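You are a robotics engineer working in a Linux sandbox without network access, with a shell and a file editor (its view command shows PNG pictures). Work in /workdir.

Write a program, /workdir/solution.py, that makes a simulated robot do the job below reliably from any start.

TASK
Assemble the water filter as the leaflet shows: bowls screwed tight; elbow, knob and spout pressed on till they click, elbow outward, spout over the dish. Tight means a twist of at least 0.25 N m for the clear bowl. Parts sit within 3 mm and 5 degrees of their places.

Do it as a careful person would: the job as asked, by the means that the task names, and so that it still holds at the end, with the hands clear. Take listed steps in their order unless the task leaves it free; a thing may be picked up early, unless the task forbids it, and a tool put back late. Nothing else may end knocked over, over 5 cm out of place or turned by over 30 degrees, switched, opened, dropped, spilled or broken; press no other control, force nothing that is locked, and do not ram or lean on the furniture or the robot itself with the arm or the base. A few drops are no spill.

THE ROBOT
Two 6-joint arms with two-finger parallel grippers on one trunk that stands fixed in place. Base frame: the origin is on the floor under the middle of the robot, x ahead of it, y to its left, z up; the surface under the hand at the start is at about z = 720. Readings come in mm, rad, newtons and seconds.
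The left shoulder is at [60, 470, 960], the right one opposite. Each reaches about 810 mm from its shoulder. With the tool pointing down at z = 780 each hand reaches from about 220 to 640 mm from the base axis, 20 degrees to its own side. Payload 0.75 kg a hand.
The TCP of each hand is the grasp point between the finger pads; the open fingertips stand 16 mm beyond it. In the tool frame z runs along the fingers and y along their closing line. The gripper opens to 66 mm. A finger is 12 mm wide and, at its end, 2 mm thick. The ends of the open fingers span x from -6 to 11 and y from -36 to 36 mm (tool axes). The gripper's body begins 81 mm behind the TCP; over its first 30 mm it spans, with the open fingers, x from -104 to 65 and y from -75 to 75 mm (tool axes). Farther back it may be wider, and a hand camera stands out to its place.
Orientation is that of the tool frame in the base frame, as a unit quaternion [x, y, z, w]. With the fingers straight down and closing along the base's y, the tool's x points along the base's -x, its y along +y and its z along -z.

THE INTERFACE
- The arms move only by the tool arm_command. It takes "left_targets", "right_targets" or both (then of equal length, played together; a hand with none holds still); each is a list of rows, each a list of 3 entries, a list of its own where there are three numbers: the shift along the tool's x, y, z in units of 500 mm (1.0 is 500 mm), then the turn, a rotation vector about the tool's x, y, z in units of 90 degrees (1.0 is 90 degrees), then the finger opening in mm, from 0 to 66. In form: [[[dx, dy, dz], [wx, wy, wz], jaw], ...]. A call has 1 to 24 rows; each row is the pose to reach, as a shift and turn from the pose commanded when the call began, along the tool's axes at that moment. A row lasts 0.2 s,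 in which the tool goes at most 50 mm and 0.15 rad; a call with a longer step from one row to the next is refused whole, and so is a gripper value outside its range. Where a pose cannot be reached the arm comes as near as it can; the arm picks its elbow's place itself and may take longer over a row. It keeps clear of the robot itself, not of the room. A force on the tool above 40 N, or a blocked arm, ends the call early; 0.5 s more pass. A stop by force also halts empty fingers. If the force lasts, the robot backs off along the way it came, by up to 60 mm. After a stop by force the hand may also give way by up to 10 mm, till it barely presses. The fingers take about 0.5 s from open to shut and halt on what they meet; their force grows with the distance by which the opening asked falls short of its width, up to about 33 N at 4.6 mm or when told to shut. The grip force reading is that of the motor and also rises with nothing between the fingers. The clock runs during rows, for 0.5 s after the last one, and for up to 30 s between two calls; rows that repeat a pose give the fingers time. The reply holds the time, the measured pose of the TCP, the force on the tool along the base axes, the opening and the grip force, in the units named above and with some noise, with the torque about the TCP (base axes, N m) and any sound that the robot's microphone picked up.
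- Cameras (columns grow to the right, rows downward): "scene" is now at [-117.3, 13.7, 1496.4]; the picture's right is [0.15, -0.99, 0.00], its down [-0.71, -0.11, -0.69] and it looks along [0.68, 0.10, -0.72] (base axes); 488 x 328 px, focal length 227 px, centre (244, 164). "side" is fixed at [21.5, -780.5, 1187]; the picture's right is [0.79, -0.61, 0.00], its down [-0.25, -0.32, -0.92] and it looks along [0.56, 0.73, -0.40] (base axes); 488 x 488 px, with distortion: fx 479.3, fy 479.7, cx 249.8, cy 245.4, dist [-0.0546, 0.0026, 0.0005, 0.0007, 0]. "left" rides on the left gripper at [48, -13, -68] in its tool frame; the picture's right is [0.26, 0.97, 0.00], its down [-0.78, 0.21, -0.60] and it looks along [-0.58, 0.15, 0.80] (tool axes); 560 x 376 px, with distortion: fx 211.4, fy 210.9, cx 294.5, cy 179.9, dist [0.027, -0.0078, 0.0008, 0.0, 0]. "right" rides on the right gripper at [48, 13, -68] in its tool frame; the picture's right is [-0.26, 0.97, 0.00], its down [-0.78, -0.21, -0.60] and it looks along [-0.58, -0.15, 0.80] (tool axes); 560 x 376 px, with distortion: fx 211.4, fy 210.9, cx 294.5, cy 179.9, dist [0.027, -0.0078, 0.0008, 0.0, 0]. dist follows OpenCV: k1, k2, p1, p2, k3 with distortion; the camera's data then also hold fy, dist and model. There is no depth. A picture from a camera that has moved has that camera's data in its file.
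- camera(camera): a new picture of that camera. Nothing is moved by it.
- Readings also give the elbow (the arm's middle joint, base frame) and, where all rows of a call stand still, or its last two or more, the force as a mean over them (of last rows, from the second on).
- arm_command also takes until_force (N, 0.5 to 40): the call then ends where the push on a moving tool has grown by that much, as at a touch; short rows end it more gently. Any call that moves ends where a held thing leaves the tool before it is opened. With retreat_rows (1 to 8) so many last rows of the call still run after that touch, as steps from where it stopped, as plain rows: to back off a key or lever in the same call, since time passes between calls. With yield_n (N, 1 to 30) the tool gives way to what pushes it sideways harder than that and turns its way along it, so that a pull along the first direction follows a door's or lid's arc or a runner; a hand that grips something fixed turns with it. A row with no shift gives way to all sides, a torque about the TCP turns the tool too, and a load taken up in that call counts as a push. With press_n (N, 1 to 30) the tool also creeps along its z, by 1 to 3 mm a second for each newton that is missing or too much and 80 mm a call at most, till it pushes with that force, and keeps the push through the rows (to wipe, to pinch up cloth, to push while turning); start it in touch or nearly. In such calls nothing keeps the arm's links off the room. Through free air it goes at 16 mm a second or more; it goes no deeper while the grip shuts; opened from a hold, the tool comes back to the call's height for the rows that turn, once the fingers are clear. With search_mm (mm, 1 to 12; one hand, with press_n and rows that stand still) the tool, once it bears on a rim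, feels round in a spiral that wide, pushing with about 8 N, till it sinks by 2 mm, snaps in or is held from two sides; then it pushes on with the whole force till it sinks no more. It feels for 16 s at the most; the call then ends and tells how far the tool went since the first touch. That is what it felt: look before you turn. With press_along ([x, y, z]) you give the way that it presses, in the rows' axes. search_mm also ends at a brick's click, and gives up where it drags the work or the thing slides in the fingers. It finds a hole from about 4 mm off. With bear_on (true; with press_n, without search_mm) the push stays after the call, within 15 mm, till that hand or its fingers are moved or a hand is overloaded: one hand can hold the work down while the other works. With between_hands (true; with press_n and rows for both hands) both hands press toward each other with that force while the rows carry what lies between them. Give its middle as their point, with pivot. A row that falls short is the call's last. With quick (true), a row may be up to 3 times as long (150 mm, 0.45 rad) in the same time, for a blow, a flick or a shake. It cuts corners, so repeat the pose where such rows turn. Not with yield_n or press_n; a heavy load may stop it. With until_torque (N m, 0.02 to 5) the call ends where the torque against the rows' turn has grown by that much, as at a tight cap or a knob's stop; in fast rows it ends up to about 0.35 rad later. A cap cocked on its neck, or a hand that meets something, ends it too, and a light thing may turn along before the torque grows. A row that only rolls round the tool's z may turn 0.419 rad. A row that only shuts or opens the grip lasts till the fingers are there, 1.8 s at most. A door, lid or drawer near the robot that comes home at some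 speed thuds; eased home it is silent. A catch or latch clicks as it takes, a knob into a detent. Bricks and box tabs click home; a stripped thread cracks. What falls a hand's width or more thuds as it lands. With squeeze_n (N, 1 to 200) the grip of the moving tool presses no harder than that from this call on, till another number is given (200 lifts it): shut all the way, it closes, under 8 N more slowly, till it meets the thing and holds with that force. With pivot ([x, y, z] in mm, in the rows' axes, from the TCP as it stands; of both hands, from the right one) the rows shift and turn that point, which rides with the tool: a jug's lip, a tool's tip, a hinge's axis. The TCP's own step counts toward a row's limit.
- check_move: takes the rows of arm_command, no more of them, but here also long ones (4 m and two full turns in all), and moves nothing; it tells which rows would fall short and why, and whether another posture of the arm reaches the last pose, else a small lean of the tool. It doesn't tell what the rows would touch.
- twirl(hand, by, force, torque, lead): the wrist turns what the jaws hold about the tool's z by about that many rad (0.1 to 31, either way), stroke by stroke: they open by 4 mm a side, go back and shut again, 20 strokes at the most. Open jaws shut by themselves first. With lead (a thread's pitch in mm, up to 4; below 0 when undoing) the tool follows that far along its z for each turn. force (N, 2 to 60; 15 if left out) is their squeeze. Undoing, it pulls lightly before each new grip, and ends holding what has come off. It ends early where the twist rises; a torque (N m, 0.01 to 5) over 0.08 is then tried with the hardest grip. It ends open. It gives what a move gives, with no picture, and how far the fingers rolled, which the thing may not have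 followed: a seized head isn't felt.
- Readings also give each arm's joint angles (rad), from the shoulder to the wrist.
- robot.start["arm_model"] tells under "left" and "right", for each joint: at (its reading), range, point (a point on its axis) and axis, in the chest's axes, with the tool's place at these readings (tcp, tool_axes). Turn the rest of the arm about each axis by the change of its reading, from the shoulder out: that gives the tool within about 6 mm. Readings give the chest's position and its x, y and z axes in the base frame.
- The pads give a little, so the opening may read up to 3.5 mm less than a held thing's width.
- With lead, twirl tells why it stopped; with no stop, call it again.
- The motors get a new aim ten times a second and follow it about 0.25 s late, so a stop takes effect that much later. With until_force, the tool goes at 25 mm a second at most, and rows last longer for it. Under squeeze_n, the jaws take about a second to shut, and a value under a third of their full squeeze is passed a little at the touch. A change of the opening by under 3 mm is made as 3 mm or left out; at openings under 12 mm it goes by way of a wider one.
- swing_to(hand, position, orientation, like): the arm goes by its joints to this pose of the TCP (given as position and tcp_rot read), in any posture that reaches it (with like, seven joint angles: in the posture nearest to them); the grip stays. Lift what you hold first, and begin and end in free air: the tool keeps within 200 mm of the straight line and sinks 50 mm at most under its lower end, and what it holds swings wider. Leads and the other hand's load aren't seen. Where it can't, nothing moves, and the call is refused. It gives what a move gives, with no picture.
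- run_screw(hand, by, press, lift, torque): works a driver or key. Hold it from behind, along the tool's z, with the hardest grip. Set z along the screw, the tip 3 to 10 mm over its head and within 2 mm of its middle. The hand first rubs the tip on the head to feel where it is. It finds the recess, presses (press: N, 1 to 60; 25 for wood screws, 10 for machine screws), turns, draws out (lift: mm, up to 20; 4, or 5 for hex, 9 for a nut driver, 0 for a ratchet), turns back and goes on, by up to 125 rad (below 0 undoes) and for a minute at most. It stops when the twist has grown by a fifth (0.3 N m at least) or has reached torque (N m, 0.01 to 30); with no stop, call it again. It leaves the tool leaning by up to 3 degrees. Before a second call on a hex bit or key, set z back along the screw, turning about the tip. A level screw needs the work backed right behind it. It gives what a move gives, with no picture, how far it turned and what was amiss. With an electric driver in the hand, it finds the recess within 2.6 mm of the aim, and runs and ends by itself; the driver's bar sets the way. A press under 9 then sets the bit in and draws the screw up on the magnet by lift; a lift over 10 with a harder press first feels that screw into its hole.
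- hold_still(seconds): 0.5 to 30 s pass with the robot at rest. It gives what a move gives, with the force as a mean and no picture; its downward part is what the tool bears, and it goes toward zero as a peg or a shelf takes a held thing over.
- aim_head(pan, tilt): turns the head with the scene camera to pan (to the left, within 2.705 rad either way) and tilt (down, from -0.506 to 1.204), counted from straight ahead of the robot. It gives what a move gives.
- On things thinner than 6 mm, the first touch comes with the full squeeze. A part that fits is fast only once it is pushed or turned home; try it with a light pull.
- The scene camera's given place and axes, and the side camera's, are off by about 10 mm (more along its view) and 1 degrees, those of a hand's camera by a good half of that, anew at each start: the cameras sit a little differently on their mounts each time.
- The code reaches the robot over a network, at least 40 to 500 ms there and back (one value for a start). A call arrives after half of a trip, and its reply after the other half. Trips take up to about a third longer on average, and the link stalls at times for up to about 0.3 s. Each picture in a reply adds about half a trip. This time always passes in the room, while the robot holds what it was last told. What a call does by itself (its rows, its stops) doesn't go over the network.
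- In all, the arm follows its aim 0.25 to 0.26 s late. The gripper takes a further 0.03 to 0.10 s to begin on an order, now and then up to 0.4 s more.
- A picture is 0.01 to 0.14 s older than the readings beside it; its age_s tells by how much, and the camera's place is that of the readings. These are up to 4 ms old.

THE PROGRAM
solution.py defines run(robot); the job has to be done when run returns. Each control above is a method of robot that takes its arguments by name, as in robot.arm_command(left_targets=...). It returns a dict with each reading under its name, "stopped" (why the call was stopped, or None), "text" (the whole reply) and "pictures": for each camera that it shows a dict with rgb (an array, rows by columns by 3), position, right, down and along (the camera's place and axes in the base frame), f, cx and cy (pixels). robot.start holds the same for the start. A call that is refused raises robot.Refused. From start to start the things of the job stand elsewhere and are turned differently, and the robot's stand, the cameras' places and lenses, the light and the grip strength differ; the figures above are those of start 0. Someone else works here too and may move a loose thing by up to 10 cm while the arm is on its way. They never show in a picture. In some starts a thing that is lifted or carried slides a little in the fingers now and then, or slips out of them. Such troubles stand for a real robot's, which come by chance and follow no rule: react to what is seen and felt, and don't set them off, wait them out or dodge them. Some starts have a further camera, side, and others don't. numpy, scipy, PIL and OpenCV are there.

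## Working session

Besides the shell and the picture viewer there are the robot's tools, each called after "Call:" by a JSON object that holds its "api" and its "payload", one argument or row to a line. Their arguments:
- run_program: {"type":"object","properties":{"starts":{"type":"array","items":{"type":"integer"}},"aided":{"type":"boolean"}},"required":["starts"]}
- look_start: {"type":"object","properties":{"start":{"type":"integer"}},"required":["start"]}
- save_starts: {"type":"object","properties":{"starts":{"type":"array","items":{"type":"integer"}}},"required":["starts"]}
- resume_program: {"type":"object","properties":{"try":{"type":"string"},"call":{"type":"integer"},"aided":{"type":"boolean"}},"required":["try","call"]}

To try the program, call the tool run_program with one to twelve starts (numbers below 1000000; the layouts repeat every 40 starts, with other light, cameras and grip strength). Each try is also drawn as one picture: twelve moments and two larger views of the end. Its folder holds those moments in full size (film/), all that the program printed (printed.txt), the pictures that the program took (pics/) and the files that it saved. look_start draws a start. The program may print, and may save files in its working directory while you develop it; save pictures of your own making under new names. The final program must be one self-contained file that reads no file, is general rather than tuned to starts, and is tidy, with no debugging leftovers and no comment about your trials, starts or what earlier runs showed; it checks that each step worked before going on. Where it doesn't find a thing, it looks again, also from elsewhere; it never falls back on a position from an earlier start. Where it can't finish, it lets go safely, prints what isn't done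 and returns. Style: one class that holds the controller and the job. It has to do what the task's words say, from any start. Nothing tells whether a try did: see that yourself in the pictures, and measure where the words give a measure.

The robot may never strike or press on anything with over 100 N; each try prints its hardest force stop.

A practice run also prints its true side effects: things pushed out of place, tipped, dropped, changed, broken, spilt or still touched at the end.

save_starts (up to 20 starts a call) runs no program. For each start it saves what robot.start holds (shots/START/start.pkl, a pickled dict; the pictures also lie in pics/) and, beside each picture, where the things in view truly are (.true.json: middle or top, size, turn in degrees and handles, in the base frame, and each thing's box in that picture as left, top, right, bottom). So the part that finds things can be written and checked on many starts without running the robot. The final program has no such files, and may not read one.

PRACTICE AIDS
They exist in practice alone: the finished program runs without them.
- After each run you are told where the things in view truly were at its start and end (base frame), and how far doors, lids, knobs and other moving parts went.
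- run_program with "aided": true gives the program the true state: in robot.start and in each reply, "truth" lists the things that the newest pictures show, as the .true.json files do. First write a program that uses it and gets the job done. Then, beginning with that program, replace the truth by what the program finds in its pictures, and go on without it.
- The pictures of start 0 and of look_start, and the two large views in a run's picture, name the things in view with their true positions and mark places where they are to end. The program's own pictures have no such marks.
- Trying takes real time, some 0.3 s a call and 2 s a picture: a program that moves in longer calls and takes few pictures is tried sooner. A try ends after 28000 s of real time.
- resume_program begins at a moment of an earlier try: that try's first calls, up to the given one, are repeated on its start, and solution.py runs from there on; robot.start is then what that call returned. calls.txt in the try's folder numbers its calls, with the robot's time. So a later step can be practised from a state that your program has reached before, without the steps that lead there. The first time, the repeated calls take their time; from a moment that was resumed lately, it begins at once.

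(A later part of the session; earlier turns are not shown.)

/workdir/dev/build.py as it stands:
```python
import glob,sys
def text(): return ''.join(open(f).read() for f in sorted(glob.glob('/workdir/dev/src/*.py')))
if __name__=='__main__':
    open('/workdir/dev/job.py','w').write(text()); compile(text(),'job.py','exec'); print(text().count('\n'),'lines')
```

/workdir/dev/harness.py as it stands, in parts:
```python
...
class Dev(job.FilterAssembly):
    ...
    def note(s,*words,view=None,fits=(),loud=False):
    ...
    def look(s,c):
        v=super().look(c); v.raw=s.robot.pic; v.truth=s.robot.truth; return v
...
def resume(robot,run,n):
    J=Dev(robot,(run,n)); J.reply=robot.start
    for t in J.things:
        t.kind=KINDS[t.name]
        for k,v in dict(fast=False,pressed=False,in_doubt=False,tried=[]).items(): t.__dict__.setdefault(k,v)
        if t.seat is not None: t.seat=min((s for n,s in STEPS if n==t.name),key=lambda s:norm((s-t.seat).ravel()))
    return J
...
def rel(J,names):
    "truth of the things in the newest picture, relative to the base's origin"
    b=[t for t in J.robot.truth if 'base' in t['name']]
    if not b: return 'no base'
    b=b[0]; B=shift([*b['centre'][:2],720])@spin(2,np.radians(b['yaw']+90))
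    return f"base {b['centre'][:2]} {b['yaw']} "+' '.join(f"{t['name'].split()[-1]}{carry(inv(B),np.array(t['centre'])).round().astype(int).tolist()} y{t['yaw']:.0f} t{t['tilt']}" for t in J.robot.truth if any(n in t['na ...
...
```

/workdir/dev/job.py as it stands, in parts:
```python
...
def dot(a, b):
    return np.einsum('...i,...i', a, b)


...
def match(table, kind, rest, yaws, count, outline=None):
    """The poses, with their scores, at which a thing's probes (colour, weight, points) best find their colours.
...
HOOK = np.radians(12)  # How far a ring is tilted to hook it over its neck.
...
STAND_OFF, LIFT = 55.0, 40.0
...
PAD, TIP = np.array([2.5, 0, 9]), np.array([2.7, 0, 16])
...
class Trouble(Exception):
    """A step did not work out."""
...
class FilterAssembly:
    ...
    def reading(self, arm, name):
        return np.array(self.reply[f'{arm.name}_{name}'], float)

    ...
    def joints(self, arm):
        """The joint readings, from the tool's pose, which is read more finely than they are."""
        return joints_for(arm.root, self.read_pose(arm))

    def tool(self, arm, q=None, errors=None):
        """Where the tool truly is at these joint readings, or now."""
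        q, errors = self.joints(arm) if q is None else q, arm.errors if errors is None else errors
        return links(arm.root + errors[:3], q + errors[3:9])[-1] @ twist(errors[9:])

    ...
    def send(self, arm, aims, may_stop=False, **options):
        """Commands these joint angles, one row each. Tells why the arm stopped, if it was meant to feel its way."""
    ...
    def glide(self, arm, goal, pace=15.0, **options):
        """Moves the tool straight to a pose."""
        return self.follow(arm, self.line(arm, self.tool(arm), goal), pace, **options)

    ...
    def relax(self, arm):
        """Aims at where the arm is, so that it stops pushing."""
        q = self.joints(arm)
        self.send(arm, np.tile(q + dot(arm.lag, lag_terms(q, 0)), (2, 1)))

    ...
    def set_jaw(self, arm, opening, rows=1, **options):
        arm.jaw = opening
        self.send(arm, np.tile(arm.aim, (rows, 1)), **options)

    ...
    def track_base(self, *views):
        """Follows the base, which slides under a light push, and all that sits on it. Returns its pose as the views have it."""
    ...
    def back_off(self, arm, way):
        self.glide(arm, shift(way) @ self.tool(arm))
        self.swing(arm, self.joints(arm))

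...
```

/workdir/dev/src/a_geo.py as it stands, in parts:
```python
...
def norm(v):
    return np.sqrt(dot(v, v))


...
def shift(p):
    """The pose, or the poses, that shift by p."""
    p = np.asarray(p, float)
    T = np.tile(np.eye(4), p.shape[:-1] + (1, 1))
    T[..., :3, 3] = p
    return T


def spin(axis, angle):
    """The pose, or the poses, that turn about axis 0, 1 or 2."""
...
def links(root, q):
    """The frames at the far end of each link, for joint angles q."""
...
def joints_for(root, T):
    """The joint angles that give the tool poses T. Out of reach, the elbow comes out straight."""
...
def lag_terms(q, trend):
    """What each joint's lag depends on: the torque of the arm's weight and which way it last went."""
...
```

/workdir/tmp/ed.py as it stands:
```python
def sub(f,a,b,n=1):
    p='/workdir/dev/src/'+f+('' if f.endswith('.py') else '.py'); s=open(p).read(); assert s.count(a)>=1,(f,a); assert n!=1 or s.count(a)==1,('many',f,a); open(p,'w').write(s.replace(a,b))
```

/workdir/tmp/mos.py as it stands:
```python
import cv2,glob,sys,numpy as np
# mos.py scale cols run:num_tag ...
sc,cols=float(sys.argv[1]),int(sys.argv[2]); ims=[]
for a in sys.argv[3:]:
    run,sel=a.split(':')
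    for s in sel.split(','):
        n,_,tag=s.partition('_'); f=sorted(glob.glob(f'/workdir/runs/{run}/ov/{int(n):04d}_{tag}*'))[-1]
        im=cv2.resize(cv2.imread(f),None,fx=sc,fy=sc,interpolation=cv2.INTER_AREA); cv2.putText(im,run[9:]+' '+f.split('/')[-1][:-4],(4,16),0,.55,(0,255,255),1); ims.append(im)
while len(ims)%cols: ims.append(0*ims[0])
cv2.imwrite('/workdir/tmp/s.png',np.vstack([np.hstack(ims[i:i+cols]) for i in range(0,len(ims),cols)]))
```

View /workdir/tmp/s.png

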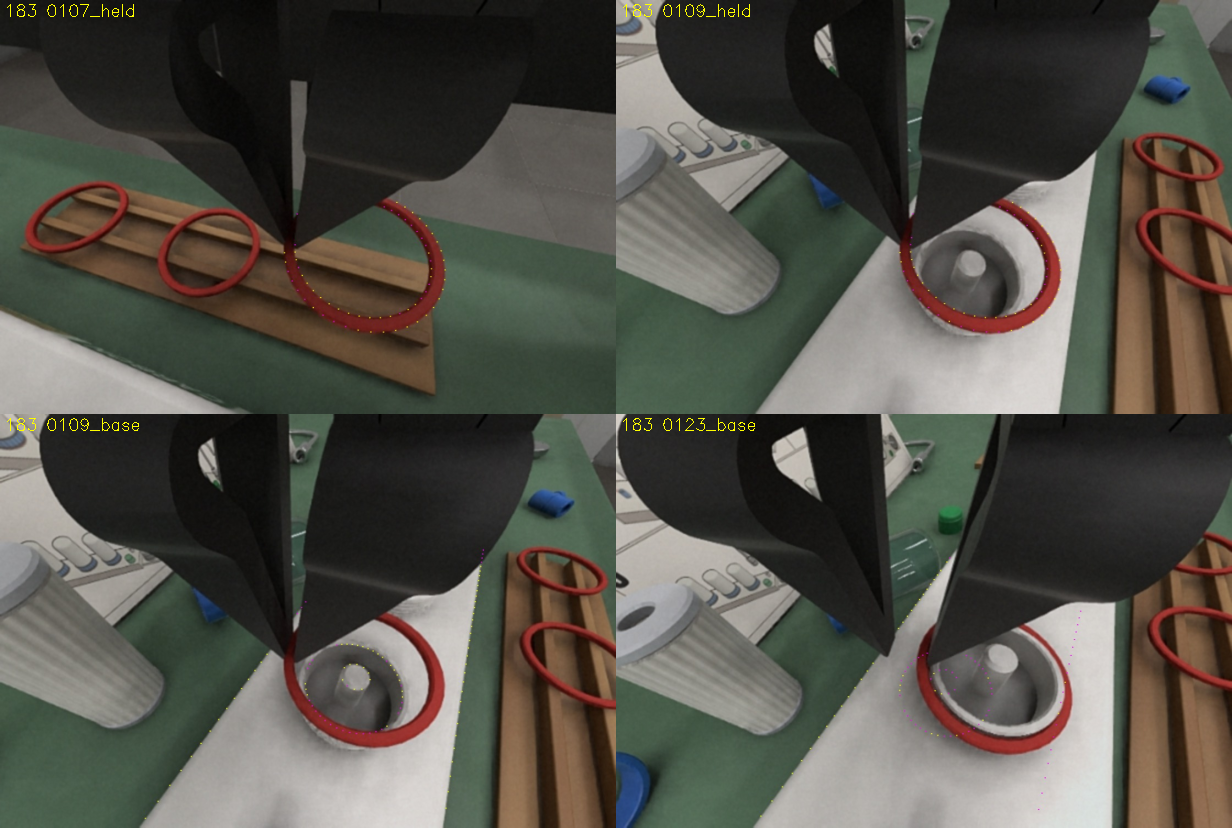

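```bash
cd /workdir && cat > tmp/h1.py <<'EOF'
import re,glob,sys,numpy as np
for run in sorted(sum((glob.glob(f'/workdir/runs/{r}_start*') for r in sys.argv[1:]),[])):
    calls={}
    for l in open(run+'/calls_dev.txt'):
        m=re.match(r'#(\d+) ',l)
        if m: calls[int(m[1])]=l
    L=[l for l in open(run+'/log.txt')]
    hooks=[(i,l) for i,l in enumerate(L) if ' hook ' in l and ' hook ' not in L[i+1]]
    for i,l in hooks:
        n=int(l.split()[0][1:]); side='left' if 'left_targets' in calls[n] else 'right'
        g=lambda k,key:np.array(eval(re.search(side+'_'+key+r': (\[.*?\])',calls[k])[1]))
        nxt=[x for x in L[i+1:i+12]]; out=''
        for x in nxt:
            if 'checkpoint' in x or ' move ' in x: break
            if 'inspect' in x: out+='I'
            if 'wipe' in x: out+='W'
            if 'trouble' in x: out+='T'
        st=[re.search(r'\[(.*?)\]',L[j])[1].split() for j in (i-1,i)]
        print(run[-3:],n,side[0],'s3',st[0][0],st[0][2],'s4',st[1][0],st[1][2],'Fz',g(n,'wrist_force')[2],'open',np.linalg.norm((g(n+2,'position')-g(n+1,'position'))[:2]).round(1),'lift',(g(n+3,'position')-g(n+2,'position'))[2].round(0),g(n+3,'wrist_force')[2],out)
EOF
python3 tmp/h1.py 034 039
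```

```text
147 134 l s3 -0.26 -5.7 s4 0.81 -5.4 Fz 1.8 open 0.6 lift 40.0 -1.8 I
147 160 l s3 0.34 -4.3 s4 0.61 -5.2 Fz 6.2 open 5.6 lift 40.0 -1.9 I
147 192 l s3 0.80 -6.8 s4 1.95 -5.4 Fz 3.0 open 1.3 lift 40.0 -2.3 I
148 114 r s3 0.29 -5.3 s4 3.2 -3.6 Fz 6.7 open 0.9 lift 37.0 -2.5 I
148 137 r s3 -2.33 -4.1 s4 -0.55 -4.7 Fz 6.4 open 0.6 lift 38.0 -2.7 IIWWI
148 207 r s3 0.35 -5.3 s4 0.54 -4.3 Fz 3.8 open 0.9 lift 40.0 -2.7 I
150 116 l s3 0.37 -4.9 s4 -0.13 -4.0 Fz 6.0 open 0.8 lift 40.0 -2.5 I
150 139 l s3 -0.29 -6.7 s4 -0.36 -4.6 Fz -0.9 open 0.6 lift 40.0 -2.2 IIWWI
150 184 r s3 -1.67 -6.7 s4 -0.19 -3.6 Fz 7.2 open 4.9 lift 41.0 -2.4 I
152 114 l s3 0.12 -5.3 s4 -0.02 -4.6 Fz 9.4 open 1.2 lift 41.0 -2.7 I
152 139 l s3 1.13 -4.8 s4 1.02 -5.0 Fz 4.4 open 0.4 lift 41.0 -2.0 IIWWI
152 187 l s3 -1.17 -4.3 s4 -1.41 -1.16 Fz -2.0 open 0.6 lift 42.0 -2.3 IIWWI
153 120 l s3 0.22 -5.3 s4 3.4 -5.8 Fz 1.5 open 2.6 lift 54.0 -0.6 IIWWI
153 195 r s3 0.73 -4.7 s4 1.33 -6.0 Fz 2.2 open 0.2 lift 41.0 -1.1 I
153 223 r s3 -1.13 -4.7 s4 -0.09 -4.9 Fz 1.0 open 1.2 lift 41.0 -2.1 I
154 121 l s3 -2.58 -3.9 s4 9.7 -4.8 Fz 0.8 open 1.1 lift 40.0 -1.6 II
154 231 l s3 -0.33 -5.0 s4 -0.49 -3.4 Fz 5.0 open 5.0 lift 40.0 -1.5 I
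154 263 r s3 1.00 -4.2 s4 1.92 -5.1 Fz 5.4 open 0.7 lift 43.0 -2.3 I
155 118 l s3 0.11 -5.3 s4 0.15 -3.8 Fz 4.8 open 1.1 lift 40.0 -1.2 I
155 149 r s3 -2.90 -6.4 s4 1.43 -3.2 Fz 5.6 open 0.3 lift 40.0 -2.0 IIWWI
155 198 r s3 0.60 -4.4 s4 -0.43 -0.72 Fz 8.3 open 1.7 lift 40.0 -2.3 I
156 139 l s3 0.12 -5.6 s4 0.66 -4.0 Fz 6.2 open 4.8 lift 38.0 -2.5 I
156 169 r s3 0.83 -6.5 s4 0.27 -3.4 Fz 6.7 open 3.5 lift 42.0 -1.7 IIWWI
156 237 r s3 -0.08 -5.0 s4 -0.22 -4.2 Fz 7.3 open 0.8 lift 40.0 -2.0 I
157 116 l s3 0.34 -5.6 s4 0.68 -3.7 Fz 6.3 open 0.4 lift 44.0 -2.3 I
157 139 l s3 0.21 -4.9 s4 0.17 -6.3 Fz 2.9 open 2.5 lift 42.0 -2.0 I
157 169 l s3 -0.15 -6.8 s4 3.2 -3.6 Fz 6.0 open 1.4 lift 42.0 -2.6 I
159 115 l s3 -0.39 -5.2 s4 1.77 -6.0 Fz 1.2 open 4.3 lift 40.0 -2.4 IIWWI
159 174 r s3 0.51 -4.3 s4 0.72 -3.9 Fz 2.7 open 0.7 lift 40.0 -2.9 I
159 197 r s3 0.30 -5.9 s4 0.35 -5.0 Fz 5.0 open 2.1 lift 40.0 -1.7 I
180 142 l s3 0.33 -3.4 s4 0.51 -4.9 Fz 3.8 open 0.6 lift 38.0 -2.2 I
180 172 r s3 1.88 -4.4 s4 1.59 -1.90 Fz 5.2 open 2.6 lift 42.0 -1.7 I
180 196 r s3 0.01 -4.7 s4 -0.03 -4.8 Fz 5.2 open 0.9 lift 42.0 -2.2 I
182 119 l s3 1.54 -4.9 s4 1.48 -5.4 Fz 6.4 open 6.4 lift 40.0 -2.6 I
182 145 l s3 0.77 -4.7 s4 0.90 -5.3 Fz 0.6 open 2.5 lift 39.0 -2.1 I
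182 172 l s3 1.48 -4.7 s4 1.30 -4.0 Fz 6.3 open 0.4 lift 38.0 -1.8 I
183 118 l s3 -0.96 -6.2 s4 1.19 -6.9 Fz 2.1 open 4.9 lift 25.0 -8.8 TTTTTT
184 113 l s3 0.42 -5.9 s4 1.06 -5.2 Fz 1.5 open 5.6 lift 39.0 -2.0 I
184 139 l s3 -0.11 -6.0 s4 -0.35 -2.65 Fz 2.5 open 0.6 lift 39.0 -1.7 I
184 250 r s3 1.56 -6.0 s4 1.89 -5.4 Fz 4.1 open 5.9 lift 38.0 -1.8 I
185 113 r s3 1.81 -5.7 s4 4.7 -5.7 Fz 4.4 open 2.5 lift 37.0 -2.0 IIWWI
185 163 r s3 -1.02 -4.6 s4 0.39 -3.6 Fz 4.9 open 0.3 lift 40.0 -2.4 I
185 191 r s3 0.59 -6.1 s4 0.33 -3.9 Fz 5.6 open 2.0 lift 39.0 -2.0 I
186 134 l s3 -0.75 -5.2 s4 2.18 -5.4 Fz 3.8 open 5.5 lift 43.0 -2.4 I
186 164 r s3 2.13 -3.2 s4 2.71 -4.3 Fz 3.5 open 0.1 lift 40.0 -2.1 I
186 190 r s3 1.41 -5.5 s4 1.42 -4.6 Fz 2.7 open 1.6 lift 39.0 -2.0 I
```

```bash
cd /workdir/tmp && cat > e9c.py <<'EOF'
from ed import sub
sub('g_handle','(0.62 * HOOK, -6, -4))]','(0.62 * HOOK, -4.3, -4))]')
sub('g_handle','''        self.set_jaw(arm, 16)
        self.back_off(arm, LIFT * Z)
''','''        self.set_jaw(arm, 16)
        self.work_loose(arm)
        self.back_off(arm, 20 * Z)

    def work_loose(self, arm):
        """Raises the fingers off a ring. If one is pinched between ring and neck, the hand stays behind and is rocked till it is free."""
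        start = self.tool(arm)
        for _ in range(6):
            self.glide(arm, shift(20 * Z) @ start)
            self.note('raised', (self.tool(arm) - start)[:3, 3], self.reading(arm, 'wrist_force'))
            if self.tool(arm)[2, 3] > start[2, 3] + 12:
                return
            poses = links(arm.root, arm.aim)[-1] @ shift(TIP) @ spin(1, 0.25 * np.sin(np.linspace(0, 2 * np.pi, 17)[1:])) @ shift(-TIP)
            self.send(arm, joints_for(arm.root, poses))
            self.note('rocked', (self.tool(arm) - start)[:3, 3], self.reading(arm, 'wrist_force'))
            self.relax(arm)
        raise Trouble('a finger is caught in the ring')
''')
EOF
python3 e9c.py && cd .. && python3 dev/build.py && cat > solution.py <<'EOF'
import sys; sys.path.insert(0,'/workdir/dev')
from harness import *
@guarded
def run(robot):
    J=resume(robot,'039_start183',93); arm=J.arms[0]; arm.jaw=16.0
    arm.aim=J.joints(arm)+dot(arm.lag,lag_terms(J.joints(arm),0)); arm.adrift=False
    J.note=lambda *w,**k: Dev.note(J,*w,**dict(k,loud=True))
    J.work_loose(arm); J.back_off(arm,20*Z); J.track_base(J.look(arm)); print(rel(J,['ring']))
EOF
sed -n 118,124p runs/039_start183/calls.txt | cut -c1-150
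```

```text
1815 lines
118 175.2 s arm_command
119 176.1 s arm_command
120 177.1 s arm_command
121 178.8 s arm_command
122 179.6 s swing_to
123 179.7 s camera
124 180.9 s arm_command
```

Call:
{"api": "resume_program", "payload": {
  "try": "039_start183",
  "call": 120,
  "aided": true
}}

```text
start 183: the program ran to its end; ended at 192 s after 10 calls; force stops 0; side effects: none; picture: runs/040_start183/film.png
truly, at the start (base frame, mm): red seal ring middle [311.0, 17.0, 734.0], turned -91.0 degrees; sediment candle middle [543.0, 87.0, 767.0], turned -45.0 degrees; red seal ring middle [314.0, -60.0, 734.0], turned -90.0 degrees; carbon candle middle [413.0, 351.0, 767.0], turned 145.0 degrees; red seal ring middle [316.0, -155.0, 734.0], turned -89.0 degrees; ceramic candle middle [314.0, 174.0, 767.0], turned 145.0 degrees; drip dish middle [426.0, -523.0, 732.0], turned 68.0 degrees; drip grid middle [331.0, -496.0, 727.0], turned -11.0 degrees; clear bowl middle [432.0, 206.0, 748.0], turned -19.0 degrees; clear bowl middle [610.0, 189.0, 748.0], turned 22.0 degrees; clear bowl middle [526.0, -30.0, 748.0], turned -120.0 degrees; blue inlet elbow middle [307.0, -302.0, 729.0], turned 49.0 degrees; green knob middle [517.0, -162.0, 730.0], turned -175.0 degrees; chrome spout middle [688.0, -372.0, 730.0], turned 12.0 degrees; filter base middle [425.0, -98.0, 746.0], turned -90.0 degrees; leaflet middle [719.0, -108.0, 853.0], turned -82.0 degrees
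truly, at the end (base frame, mm): red seal ring middle [427.0, 40.0, 750.0], turned -1.0 degrees; sediment candle middle [543.0, 87.0, 767.0], turned -45.0 degrees; red seal ring middle [314.0, -60.0, 734.0], turned -90.0 degrees; carbon candle middle [413.0, 351.0, 767.0], turned 145.0 degrees; red seal ring middle [316.0, -155.0, 734.0], turned -89.0 degrees; ceramic candle middle [314.0, 174.0, 767.0], turned 145.0 degrees; drip dish middle [426.0, -523.0, 732.0], turned 68.0 degrees; drip grid middle [331.0, -496.0, 727.0], turned -11.0 degrees; clear bowl middle [432.0, 206.0, 748.0], turned -19.0 degrees; clear bowl middle [610.0, 189.0, 748.0], turned 22.0 degrees; clear bowl middle [526.0, -30.0, 748.0], turned -120.0 degrees; blue inlet elbow middle [307.0, -302.0, 729.0], turned 49.0 degrees; green knob middle [517.0, -162.0, 730.0], turned -175.0 degrees; chrome spout middle [688.0, -372.0, 730.0], turned 12.0 degrees; filter base middle [425.0, -94.0, 746.0], turned -90.0 degrees; leaflet middle [719.0, -108.0, 853.0], turned -82.0 degrees
#94 raised [-7.6 0.56 4.6] [4.1 -4.4 -9.5]
#95 rocked [-2.08 0.88 25.4] [-4.8 7.2 -5.2]
#97 raised [-3.7 3.7 9.4] [-4.3 6.9 -5.2]
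#98 rocked [-2.28 -2.72 19.5] [-4.2 4.9 1.00]
#100 raised [-3.2 -2.00 20.5] [-4.4 5.7 1.40]
#103 base 0.98 100 [0.39 4.0 0.09 -0.06 -0.31 -0.50]
base [425.0, -94.0] -90.0 ring[2, 134, 30] y-1 t0
```

```bash
cd /workdir/tmp && python3 - <<'EOF'
from ed import sub
sub('g_handle','''        for _ in range(6):
            self.glide(arm, shift(20 * Z) @ start)''','''        for attempt in range(7):
            self.glide(arm, shift(20 * Z) @ start)''')
sub('g_handle','''            if self.tool(arm)[2, 3] > start[2, 3] + 12:
''','''            if self.tool(arm)[2, 3] > start[2, 3] + 12 and self.reading(arm, 'wrist_force')[2] > -4 - attempt / 3:
''')
EOF
cd .. && python3 dev/build.py; cat tmp/lg.sh; grep -h "inspect bowl" runs/039_start15[56]/log.txt | cut -c1-120; echo; sh tmp/lg.sh 039_start184 140 205 settled 140; grep "^#162 \|^#201 " runs/039_start184/calls_dev.txt | cut -c1-420
```

```text
1815 lines
#!/bin/bash
# lg.sh RUN from to [grep -v pattern]
awk -v a=$2 -v b=$3 '{n=substr($1,2)+0; if(n>=a&&n<=b)print}' /workdir/runs/$1/log.txt | grep -vE "${4:-checkpoint|settled}" | cut -c1-${5:-140}
#371 inspect bowl 0.32 51 [-0.30 -0.01 -2.24 -0.51 -0.92 0.02]
#480 inspect bowl 0.32 52 [-0.19 0.65 -3.5 -0.54 -0.81 -0.00]
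#487 inspect bowl 0.28 110 [-0.22 0.12 0.29 -0.28 -0.32 0.01]
#582 inspect bowl 0.37 59 [-0.40 -1.21 -2.81 1.10 -0.53 -0.04]
#589 inspect bowl 0.30 146 [-0.51 -0.29 -3.9 0.19 -0.45 -0.72]
#447 inspect bowl 0.39 64 [-1.68 -0.04 -1.35 0.00 -0.61 0.10]
#629 inspect bowl 0.24 26 [0.12 -0.05 -1.07 -0.44 0.27 -0.00]
#635 inspect bowl 0.32 147 [-0.44 -0.31 -3.4 0.52 -0.16 -0.00]
#830 inspect bowl 0.22 35 [0.19 -0.55 -0.89 0.27 0.51 -0.00]
#837 inspect bowl 0.35 175 [-0.13 -0.74 0.24 -0.05 0.15 1.07]

#144 base 0.94 161 [-0.10 -0.14 -0.08 -0.10 -0.21 0.21]
#144 inspect ring 0.95 41 [-0.70 0.44 0.14 -0.05 -0.24 0.00]
#144 truth base [475.0, 1.0] -90.0 ring[-1, 47, 30] y-127 t0 ring[0, 134, 30] y-149 t0
#144 checkpoint step 2
#144 move ring right 2.25 2.25 0.95 12.00 4 True
#149 close ring 1.00 81 [-1.03 0.31 -2.39 0.47 0.58 -0.20]
#151 close ring 0.94 67 [-0.04 -0.40 0.32 -0.73 -0.77 0.00]
#155 gripped [2.60] [32.8]
#157 held ring 0.60 31 [-0.87 0.14 -1.21 0.00 0.24 0.09] [2.60]
#160 held ring 0.69 36 [-0.02 -0.09 0.05 0.12 -0.36 0.02] [2.60]
#160 base 0.78 113 [2.03 2.45 -0.70 -0.06 0.02 0.23]
#162 trouble the arm cannot go there
#179 base 0.95 882 [-2.90 -2.76 0.07 0.11 -0.07 -0.09]
#187 found ring 1.33 1.04 0.84 [359.9 -54.3 732.5 -0.01 0.02 0.00]
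#187 move ring right 1.97 1.97 1.03 12.00 4 True
#189 close ring 0.96 79 [-0.47 0.11 -1.48 0.52 -2.17 0.03]
#191 close ring 0.93 67 [0.09 0.02 -0.28 -0.57 -0.06 0.00]
#194 gripped [3.1] [33.0]
#196 held ring 0.82 49 [-0.93 -0.12 0.40 -0.05 -1.87 0.12] [3.1]
#199 held ring 0.67 41 [-0.10 -0.16 0.19 -0.13 -0.19 0.06] [3.1]
#199 base 0.87 105 [3.3 2.99 0.10 0.03 -0.23 0.31]
#201 trouble the arm cannot go there
#162 swing_to {'hand': 'right', 'position': [487.89, -26.63, 825.29], 'orientation': [0.38, 0.92, 0.05, -0.01]} :: clock: 236.9 | left_position: [356.0, 515.2, 1028.8] | left_tcp_rot: [-0.074, 0.996, 0.004, 0.046] | left_wrist_force: [0.2, 0.6, 0.0] | left_moment: [0.02, 0.01, 0.04] | left_width: 16.4 | left_grasp_force: 0.1 | left_joint angles: [-0.15, -0.25, 0.0, 1.946, -0.002, 1.354, -0.002] | left_elbow: [43.9, 4
#201 swing_to {'hand': 'right', 'position': [483.46, -22.48, 821.15], 'orientation': [0.93, -0.36, 0.01, -0.04]} :: clock: 301.8 | left_position: [356.5, 515.1, 1028.7] | left_tcp_rot: [-0.074, 0.996, 0.004, 0.045] | left_wrist_force: [0.2, 0.6, 1.0] | left_moment: [0.0, -0.01, 0.0] | left_width: 16.4 | left_grasp_force: 0.0 | left_joint angles: [-0.15, -0.248, 0.0, 1.944, -0.002, 1.354, -0.002] | left_elbow: [43.9, 
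```

```bash
cd /workdir; sh tmp/lg.sh 039_start185 690 790 "xxx" 150 | grep -v "close\|gripped"; echo; sh tmp/lg.sh 039_start186 700 830 "settled" 140
```

```text
#691 settled 3 [-0.17 -0.25 2.52 0.07 0.27 -0.25]
#692 lowered elbow [-0.16 -1.08 14.1 -0.37 0.14 0.27] [-2.80 2.80 8.0] None
#693 lowered elbow [0.93 -0.85 1.37 -0.67 0.43 0.93] [-0.20 0.60 1.80] stopped in row 7 (left hand): it sank and bears again, or is held from two side
#694 push 10 [-2.70 1.10 10.2] [374.3 96.5 780.7] False None
#695 push 18 [0.00 1.20 18.6] [374.5 96.4 780.5] False None
#696 push 24 [-0.50 0.80 27.0] [374.7 96.7 779.7] True None
#701 base 0.90 35 [-0.17 0.38 0.21 -0.01 0.00 -0.05]
#701 inspect elbow 0.91 97 [-0.41 -0.00 -0.99 -0.18 -0.68 0.54]
#701 truth base [371.0, -97.0] -90.0 elbow[-2, 206, 45] y-89 t0
#701 checkpoint step 10
#701 move knob right 1.59 1.59 19.87 20.00 28 True
#710 settled 2 [0.21 0.78 1.65 0.07 0.12 -0.25]
#713 held knob 0.95 37 [0.47 0.09 -1.12 0.08 0.50 -0.02] [26.6]
#715 held knob 0.80 37 [2.52 0.55 -1.18 1.69 -7.1 -0.02] [26.6]
#715 base 0.98 80 [0.70 0.42 0.16 0.01 -0.03 0.11]
#718 settled 1 [-0.07 -0.14 -0.21 -0.05 -0.25 0.12]
#719 lowered knob [-0.28 0.25 10.8 -0.11 0.28 -0.11] [-2.20 -2.00 6.9] None
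#720 lowered knob [-16.1 -2.43 8.7 -0.10 0.45 -0.36] [-2.50 -0.30 4.8] None
#720 lowered knob [-16.1 -2.43 8.7 -0.10 0.45 -0.36] [-2.50 -0.30 4.8] None
#724 held knob 0.88 38 [-1.92 -0.22 0.70 -0.53 1.64 0.21] [25.9]
#724 base 1.00 85 [0.14 -0.09 0.31 -0.03 -0.05 0.03]
#727 settled 1 [-0.10 0.15 0.72 0.33 0.23 -0.14]
#728 lowered knob [-0.49 3.1 11.0 0.61 -0.19 0.04] [-1.70 -3.7 7.6] None
#729 lowered knob [-1.33 -0.02 8.5 0.03 0.18 0.73] [-7.0 -1.60 4.8] None
#729 lowered knob [-1.33 -0.02 8.5 0.03 0.18 0.73] [-7.0 -1.60 4.8] None
#733 held knob 0.93 37 [0.10 -0.08 0.84 0.00 -0.28 -0.03] [25.2]
#733 base 0.99 81 [-0.09 0.17 0.36 -0.01 -0.05 -0.00]
#739 settled 4 [-0.25 0.82 0.97 0.13 -0.05 -0.21]
#740 lowered knob [0.17 4.1 10.5 0.50 0.19 -0.17] [-1.20 -1.70 4.4] None
#741 lowered knob [-0.87 -1.30 9.1 0.29 -0.01 -1.09] [-3.0 -9.7 9.5] None
#741 lowered knob [-0.87 -1.30 9.1 0.29 -0.01 -1.09] [-3.0 -9.7 9.5] None
#743 trouble the knob does not go into its seat
#746 settled 1 [-0.26 0.73 -0.43 -0.33 0.03 -0.13]
#760 base 0.90 398 [0.04 -0.85 -0.05 0.09 0.02 -0.23]
#770 found knob 1.13 0.70 0.83 [295.8 -479.1 717.3 -0.01 -0.01 0.07]
#770 move knob right 1.56 1.56 19.31 20.00 28 True
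#776 settled 1 [-0.84 -0.72 -0.13 0.06 0.26 -0.24]
#779 held knob 0.92 35 [-0.21 0.10 -0.77 0.50 0.43 -0.00] [25.2]
#781 held knob 0.92 35 [-0.03 -0.11 -0.10 -0.12 -0.02 0.00] [25.2]
#781 base 0.95 79 [-0.04 0.69 0.21 0.04 -0.03 0.22]
#787 settled 4 [-0.24 -0.42 -0.54 0.18 -0.11 -0.26]
#788 lowered knob [0.73 2.27 11.2 0.05 -0.07 0.39] [-2.40 -3.1 6.0] None
#789 lowered knob [-1.08 0.17 -2.52 0.30 0.05 1.00] [-0.50 0.20 3.6] stopped in row 7 (right hand): it sank and bears again, or is held from two sides
#790 push 10 [-1.20 -1.80 8.6] [349.4 -218.6 766.5] False None

#705 base 0.89 432 [0.62 -0.13 -0.34 0.11 0.04 -0.13]
#705 inspect bowl 0.35 171 [-0.86 -0.03 -1.34 0.15 -1.15 0.01]
#705 truth base [471.0, -100.0] -90.0 bowl[0, 47, 81] y146 t0 bowl[1, 134, 81] y175 t0 bowl[0, -40, 81] y-47 t0
#705 checkpoint step 9
#705 move elbow left 6.87 3.82 47.03 45.00 36 False
#709 close elbow 0.91 91 [0.46 -0.11 2.75 -0.14 -0.12 -0.34]
#711 close elbow 0.74 75 [0.13 0.15 0.13 -0.30 0.02 -0.67]
#716 gripped [34.2] [33.0]
#718 held elbow 0.87 59 [-0.28 0.05 0.72 -0.71 0.41 0.15] [34.2]
#721 held elbow 0.88 59 [-0.10 0.22 0.41 0.52 0.03 0.19] [34.2]
#729 move elbow left 0.55 0.55 10.00 10.00 19 True
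#731 close elbow 0.00 0 [0.00 0.00 0.00 0.00 0.00 0.00]
#731 trouble the elbow is not where it was
#743 base 0.84 366 [-0.37 -0.30 0.11 0.10 0.00 0.00]
#753 found elbow 1.19 0.85 0.79 [383.1 211.2 727.0 -1.41 -0.98 1.09]
#753 move elbow left 12.77 2.70 2.19 2.83 36 False
#755 close elbow 0.98 110 [-0.16 -1.62 0.11 3.1 -0.40 -0.15]
#757 close elbow 0.98 111 [-0.32 -0.26 -0.14 0.57 0.15 0.70]
#761 gripped [34.4] [33.0]
#763 held elbow 0.97 77 [-0.40 -0.11 -0.38 -3.6 0.75 0.14] [34.4]
#765 held elbow 0.96 77 [-0.08 -0.41 0.05 -1.14 0.11 0.26] [34.2]
#772 move elbow left 6.72 3.67 47.03 45.00 36 False
#774 close elbow 0.89 89 [-0.94 0.91 -0.50 -0.12 0.24 -0.19]
#776 close elbow 0.72 75 [0.08 -0.08 -0.14 -0.55 0.06 -0.18]
#780 gripped [34.2] [33.6]
#782 held elbow 0.82 56 [-0.00 -0.01 -0.51 -1.22 0.06 -0.23] [34.2]
#785 held elbow 0.90 61 [-0.03 0.42 0.58 1.41 -0.26 0.08] [34.2]
#792 move elbow left 1.49 1.49 40.00 40.00 19 True
#794 close elbow 0.00 0 [0.00 0.00 0.00 0.00 0.00 0.00]
#794 trouble the elbow is not where it was
#805 base 0.86 370 [0.89 0.31 -0.63 0.26 -0.03 0.03]
#815 found elbow 1.21 0.88 0.80 [417.2 227.7 727.4 0.11 2.06 2.01]
#815 move elbow left 4.26 4.26 15.63 75.00 36 True
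#818 close elbow 0.98 110 [0.27 0.01 0.59 -2.44 -0.15 0.32]
#820 close elbow 0.97 96 [-0.15 0.27 -0.02 -0.16 -0.01 0.76]
#825 gripped [34.2] [33.4]
#827 held elbow 0.96 73 [-0.01 0.33 -1.79 -0.04 -0.79 -0.24] [34.2]
#830 held elbow 0.97 74 [0.09 -0.22 0.04 0.19 -0.23 0.01] [34.2]
#830 base 0.94 29 [-3.4 -0.82 -0.55 0.02 0.19 0.19]
```

```bash
cd /workdir; grep "^#161 \|^#200 " runs/039_start184/calls_dev.txt | sed 's/left_[a-z_ ]*: [^|]*|//g' | cut -c1-900; sh tmp/lg.sh 039_start184 201 255 "settled|close|gripped|held" 140; echo; for r in runs/03[149]_start*; do awk -v r=$r '/move elbow.*False/{m=$0; getline; while((getline l)>0){ if(l~/move |GAVE/){nx=l; getline a; getline b; print substr(r,6), m, "=>", (a~/close elbow 0.[5-9]|close elbow 1/)?"ok":"LOST", substr(nx,index(nx,"move")); break}}}' $r/log.txt; done | cut -c1-150
```

```text
#161 arm_command {'right_targets': 7} :: clock: 236.1 |         right_position: [483.3, -30.8, 806.1] | right_tcp_rot: [0.377, 0.926, 0.034, -0.014] | right_wrist_force: [-11.6, -11.2, 5.4] | right_moment: [0.05, -0.05, -0.04] | right_width: 2.6 | right_grasp_force: 33.0 | right_joint angles: [0.787, 1.178, 0.0, 0.438, 0.052, 1.473, 1.555] | right_elbow: [271.9, -258.0, 1019.9] | right hand out of reach, approached as far as the arm can: row 5 (row 5: joint 2 at its end (1 is at the shoulder); short by 13.0 mm and 0.035 rad) | right joints allow a turn about the tool's z of: [1.396, -4.538] | chest position: [0.0, 0.2, 960.0] | chest axes: [[1.0, 0.0, 0.0], [0.0, 1.0, 0.0], [0.0, 0.0, 1.0]] | head pan, tilt: [0.047, 0.972] | 
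#200 arm_command {'right_targets': 8} :: clock: 300.9 |         right_position: [479.1, -26.9, 802.4] | right_tcp_rot: [0.931, -0.365, 0.003, -0.027] | right_wrist_force: [-8.7, -9.4, 5.5] | right_moment: [-0.02, 0.03, 0.02] | right_width: 3.1 | right_grasp_force: 33.0 | right_joint angles: [0.808, 1.183, 0.0, 0.443, 0.014, 1.464, -1.588] | right_elbow: [267.0, -252.9, 1018.0] | right hand out of reach, approached as far as the arm can: row 5 (row 5: joint 2 at its end (1 is at the shoulder); short by 13.0 mm and 0.017 rad) | right joints allow a turn about the tool's z of: [4.538, -1.396] | chest position: [0.0, 0.2, 960.0] | chest axes: [[1.0, 0.0, 0.0], [0.0, 1.0, 0.0], [0.0, 0.0, 1.0]] | head pan, tilt: [0.047, 0.972] | 
#201 trouble the arm cannot go there
#218 base 0.95 878 [-3.4 -3.0 0.37 -0.05 0.02 -0.36]
#228 found ring 1.29 1.05 0.80 [357.3 -56.5 732.9 -0.04 0.01 0.00]
#228 move ring right 1.88 1.88 9.37 15.57 4 True
#239 base 0.66 84 [-0.28 0.56 -0.84 -0.13 -0.23 -0.09]
#248 hook [-4.5 -1.63 -6.1 -0.13 -11.6 0.11] [-2.50 -0.70 1.80]
#249 hook [1.56 -0.69 -6.0 -0.10 -11.8 0.35] [-5.0 -4.8 0.40]
#250 hook [1.89 0.07 -5.4 -0.05 -7.7 0.39] [-0.50 -0.20 4.1]
#255 base 0.91 122 [-1.49 -0.13 -0.77 -0.14 -0.19 -0.33]
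#255 inspect ring 1.00 26 [0.84 -0.27 -0.11 0.26 0.01 0.00]
#255 truth base [473.0, 1.0] -90.0 ring[0, 47, 30] y-127 t0 ring[2, 134, 30] y-150 t0 ring[1, -40, 30] y-58 t0
#255 checkpoint step 3
#255 move sediment left 0.22 0.22 0.48 0.00 40 True

031_start41 #627 move elbow right 15.30 4.31 26.77 25.16 34 False => ok move elbow left 7.83 4.73 32.15 60.00 36 False
031_start42 #593 move elbow right 13.08 4.98 33.49 60.00 36 False => ok move elbow right 5.59 2.34 29.57 30.00 36 False
031_start45 #94 move elbow right 17.49 5.74 14.99 13.90 36 False => LOST move ring left 2.13 2.13 10.98 15.57 4 True
031_start45 #854 move elbow right 10.54 7.26 32.13 60.00 36 False => ok move elbow left 0.78 0.78 29.64 30.00 19 True
031_start47 #93 move elbow right 16.81 4.17 10.60 10.43 34 False => LOST move ring left 1.70 1.70 0.70 12.00 4 True
031_start47 #602 move elbow left 6.39 3.33 31.26 60.00 36 False => ok move elbow left 0.53 0.53 10.37 10.00 19 True
031_start48 #93 move elbow right 15.77 3.17 2.43 2.83 36 False => LOST move ring left 1.41 1.41 10.71 15.57 4 True
031_start48 #730 move elbow right 12.78 3.85 47.33 45.00 36 False => ok move elbow left 6.41 6.41 45.19 45.00 36 True
034_start147 #93 move elbow right 10.23 3.96 30.73 60.00 36 False => LOST move ring left 1.52 1.52 0.77 12.00 4 True
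034_start148 #694 move elbow right 13.68 3.75 20.77 20.22 34 False => ok move elbow left 6.81 3.77 32.06 60.00 36 False
034_start150 #695 move elbow right 10.41 4.87 47.52 45.00 36 False => LOST move elbow left 3.03 3.03 45.00 45.00 36 True
034_start150 #739 move elbow right 11.66 2.76 2.47 2.83 36 False => ok move elbow left 5.59 5.59 32.06 60.00 36 True
034_start152 #656 move elbow right 10.31 4.05 30.30 60.00 36 False => ok move elbow right 3.73 0.38 0.00 0.00 19 False
039_start155 #589 move elbow right 16.43 2.99 4.16 2.83 36 False => ok move elbow right 9.49 6.15 47.03 45.00 36 False
039_start156 #93 move elbow right 12.62 5.73 31.08 60.00 36 False => LOST move ring left 1.77 1.77 9.51 15.57 4 True
039_start157 #566 move elbow right 9.83 3.45 31.64 60.00 36 False => ok move elbow right 3.85 0.57 10.00 10.00 19 False
039_start159 #627 move elbow right 14.34 3.72 24.94 28.40 36 False => ok move elbow left 7.19 4.16 32.06 60.00 36 False
039_start180 #716 move elbow right 8.69 5.34 47.75 45.00 36 False => ok move elbow left 0.86 0.86 20.00 20.00 19 True
039_start182 #566 move elbow right 13.32 7.07 29.75 60.00 36 False => ok move elbow left 3.71 0.51 10.00 10.00 19 False
039_start184 #666 move elbow right 14.22 2.75 2.86 2.83 36 False => ok move elbow right 14.12 2.65 0.93 2.83 36 False
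039_start184 #708 move elbow left 7.81 4.72 47.03 45.00 36 False => ok move elbow left 0.59 0.59 10.00 10.00 19 True
039_start185 #630 move elbow right 14.64 4.18 12.24 13.90 36 False => ok move elbow left 7.09 4.06 32.06 60.00 36 False
039_start186 #93 move elbow right 14.53 4.31 29.65 28.06 36 False => LOST move ring left 1.99 1.99 10.90 15.57 4 True
039_start186 #705 move elbow left 6.87 3.82 47.03 45.00 36 False => LOST move elbow left 0.55 0.55 10.00 10.00 19 True
039_start186 #753 move elbow left 12.77 2.70 2.19 2.83 36 False => ok move elbow left 6.72 3.67 47.03 45.00 36 False
```

```bash
cd /workdir; cat > tmp/cl.py <<'EOF'
import re,sys
run,side,a,b=sys.argv[1],sys.argv[2],int(sys.argv[3]),int(sys.argv[4])
for l in open(f'/workdir/runs/{run}/calls_dev.txt'):
    m=re.match(r'#(\d+) (\w+) (.*?) :: (.*)',l)
    if m and a<=int(m[1])<=b:
        g=lambda k:re.search(side+'_'+k+r': ([^|]*)',l)[1].strip()
        extra=' | '.join(x.strip() for x in m[4].split('|') if x.strip() and not re.match(r'\s*(left_|right_|chest|head|clock)',x))
        print(m[1],m[3][:50] if m[2]!='swing_to' else 'swing',g('position'),g('wrist_force'),g('width'),extra[:110])
EOF
python3 tmp/cl.py 039_start186 left 719 730; python3 tmp/cl.py 039_start186 left 784 793; python3 tmp/mos.py 0.55 2 039_start186:721,731,785,794
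```

```text
719 {'left_targets': 24} [413.5, 203.8, 834.5] [-4.6, 1.3, 1.5] 34.2 left joints allow a turn about the tool's z of: [3.142, -2.793]
720 {'left_targets': 6} [409.0, 231.6, 792.6] [-4.0, 1.5, 0.7] 34.2 left joints allow a turn about the tool's z of: [3.665, -2.269]
722 {'left_targets': 1} [409.2, 233.6, 791.8] [-2.7, 0.7, 0.8] 34.2 left joints allow a turn about the tool's z of: [3.665, -2.269]
723 {'left_targets': 6} [408.6, 233.5, 763.3] [-3.7, 1.9, 1.8] 34.2 left joints allow a turn about the tool's z of: [3.665, -2.269]
724 {'left_targets': 1} [411.0, 232.2, 759.5] [-1.1, 0.7, 0.4] 34.2 left joints allow a turn about the tool's z of: [3.665, -2.269]
725 {'left_targets': 1} [409.3, 230.9, 761.4] [-2.5, 0.9, 1.1] 34.2 left joints allow a turn about the tool's z of: [3.665, -2.269]
726 {'left_targets': 6, 'press_n': 2, 'press_along': [ [408.1, 231.6, 755.8] [-3.6, 1.3, 1.7] 34.2 left joints allow a turn about the tool's z of: [3.665, -2.269]
727 {'left_targets': 1} [408.6, 231.4, 755.4] [-1.1, 0.1, 0.2] 47.3 left joints allow a turn about the tool's z of: [3.665, -2.269]
728 {'left_targets': 6} [443.9, 245.7, 794.1] [-4.6, 1.4, 1.3] 47.3 left joints allow a turn about the tool's z of: [3.665, -2.269]
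729 swing [444.0, 246.4, 793.9] [-0.7, 0.2, 0.0] 47.3 
730 {'left_targets': 19} [398.1, 226.4, 804.9] [0.2, 0.1, 1.0] 30.2 left joints allow a turn about the tool's z of: [2.443, -3.491]
784 {'left_targets': 3} [411.6, 232.6, 794.6] [-2.8, 0.9, 1.3] 34.2 left joints allow a turn about the tool's z of: [3.665, -2.269]
786 {'left_targets': 1} [410.9, 232.4, 794.7] [5.2, -2.3, -2.6] 34.2 left joints allow a turn about the tool's z of: [3.665, -2.269]
787 {'left_targets': 6} [407.9, 233.0, 764.8] [-3.0, 1.4, 1.7] 34.2 left joints allow a turn about the tool's z of: [3.665, -2.269]
788 {'left_targets': 1} [410.4, 231.1, 760.8] [1.7, -0.9, 0.2] 34.2 left joints allow a turn about the tool's z of: [3.665, -2.269]
789 {'left_targets': 6, 'press_n': 2, 'press_along': [ [409.2, 231.1, 755.6] [-1.4, 1.2, 1.5] 34.2 left joints allow a turn about the tool's z of: [3.665, -2.269]
790 {'left_targets': 1} [409.6, 231.3, 755.1] [-1.1, 0.7, 0.6] 47.3 left joints allow a turn about the tool's z of: [3.665, -2.269]
791 {'left_targets': 6} [443.4, 247.6, 792.7] [-4.4, 1.7, 1.5] 47.3 left joints allow a turn about the tool's z of: [3.665, -2.269]
792 swing [443.6, 247.8, 792.8] [-2.1, 0.7, -0.7] 47.3 
793 {'left_targets': 23} [381.6, 241.1, 792.8] [1.4, 1.0, 1.3] 30.2 left joints allow a turn about the tool's z of: [3.665, -2.269]
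```

View /workdir/tmp/s.png

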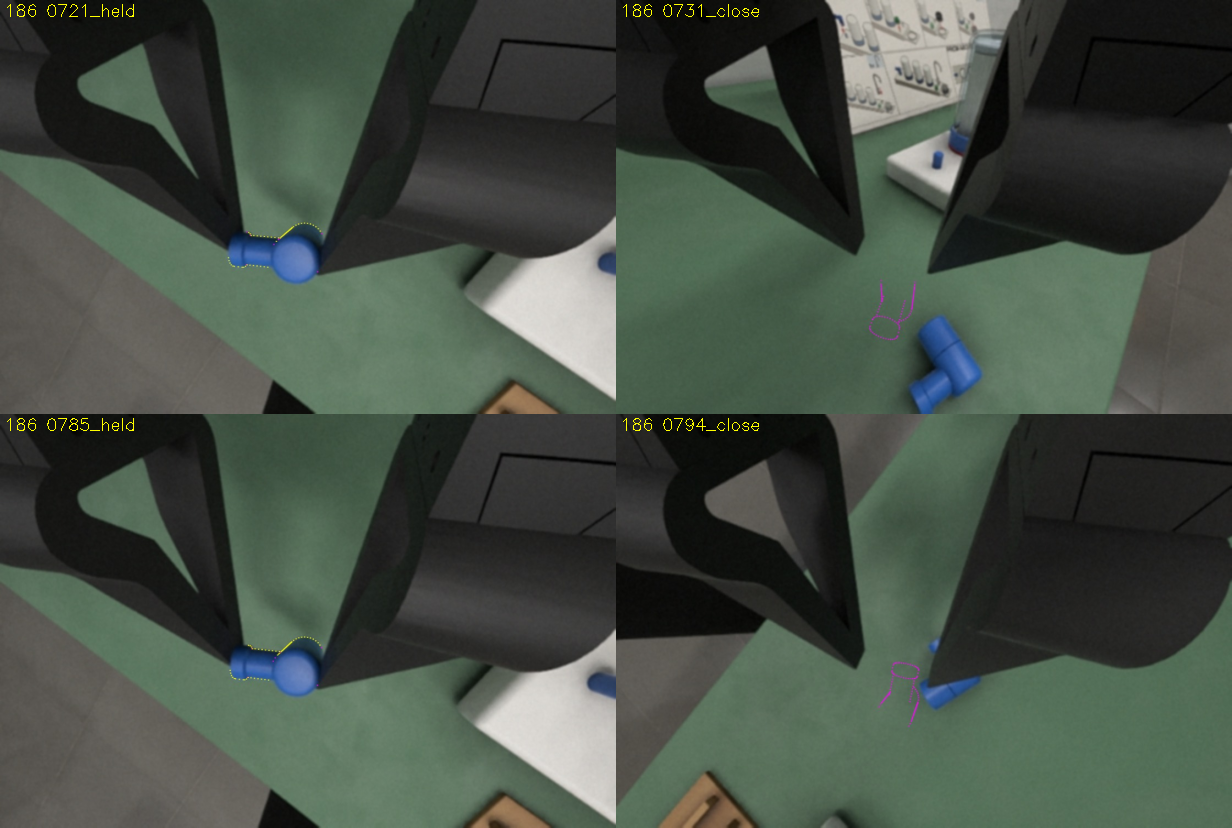

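```bash
cd /workdir; cat > tmp/h2.py <<'EOF'
import re,glob,sys,numpy as np
for run in sorted(sum((glob.glob(f'/workdir/runs/{r}_start*') for r in sys.argv[1:]),[])):
    calls=[l for l in open(run+'/calls_dev.txt') if l.startswith('#')]
    L=[(int(l.split()[0][1:]),l) for l in open(run+'/log.txt')]
    out=[]
    for a,b in zip(calls,calls[1:]):
        if "'press_n': 2," in b:
            side='left' if 'left_targets' in b else 'right'; n=int(b.split()[0][1:])
            g=lambda l,key:np.array(eval(re.search(side+'_'+key+r': (\[.*?\])',l)[1]))
            mv=[l for k,l in L if k<=n and ' move ' in l][-1].split()[2]
            se=[l for k,l in L if k<=n and 'settled' in l][-1]; ez=float(re.search(r'\[(.*?)\]',se)[1].split()[2])
            out.append(f"{mv[:3]} {8-ez:.0f}/{(g(a,'position')-g(b,'position'))[2]:.0f}/{g(b,'wrist_force')[2]:.0f}N")
    print(run[-3:],'; '.join(out))
EOF
python3 tmp/h2.py 034 039
```

```text
147 elb 9/10/6N; bow 7/5/1N; bow 7/5/1N; spo 8/5/2N
148 cer 6/6/2N; bow 7/0/-1N; elb 5/7/4N; elb 8/8/5N; spo 9/4/0N
150 elb 9/7/0N; elb 7/0/0N; spo 9/6/3N
152 elb 9/8/2N; elb 8/8/1N
153 
154 
155 elb 8/6/2N; elb 9/10/6N; spo 7/3/1N
156 elb 9/6/2N; bow 8/8/1N; spo 7/4/4N
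157 elb 7/6/4N; elb 7/7/4N; spo 9/0/-1N
159 bow 7/5/-0N; elb 7/6/8N; elb 8/6/1N
180 kno 7/5/1N; bow 8/8/2N; elb 9/10/5N; spo 8/5/1N
182 elb 8/9/4N; elb 8/9/3N
183 
184 rin 7/8/4N; rin 7/5/5N; elb 8/7/2N; elb 8/9/2N; spo 7/6/1N
185 elb 8/8/5N; elb 6/7/5N; kno 8/3/2N
186 elb 9/9/6N; bow 8/8/1N; bow 9/7/1N; elb 9/6/2N; elb 9/10/5N; elb 7/5/2N; spo 8/5/1N
```

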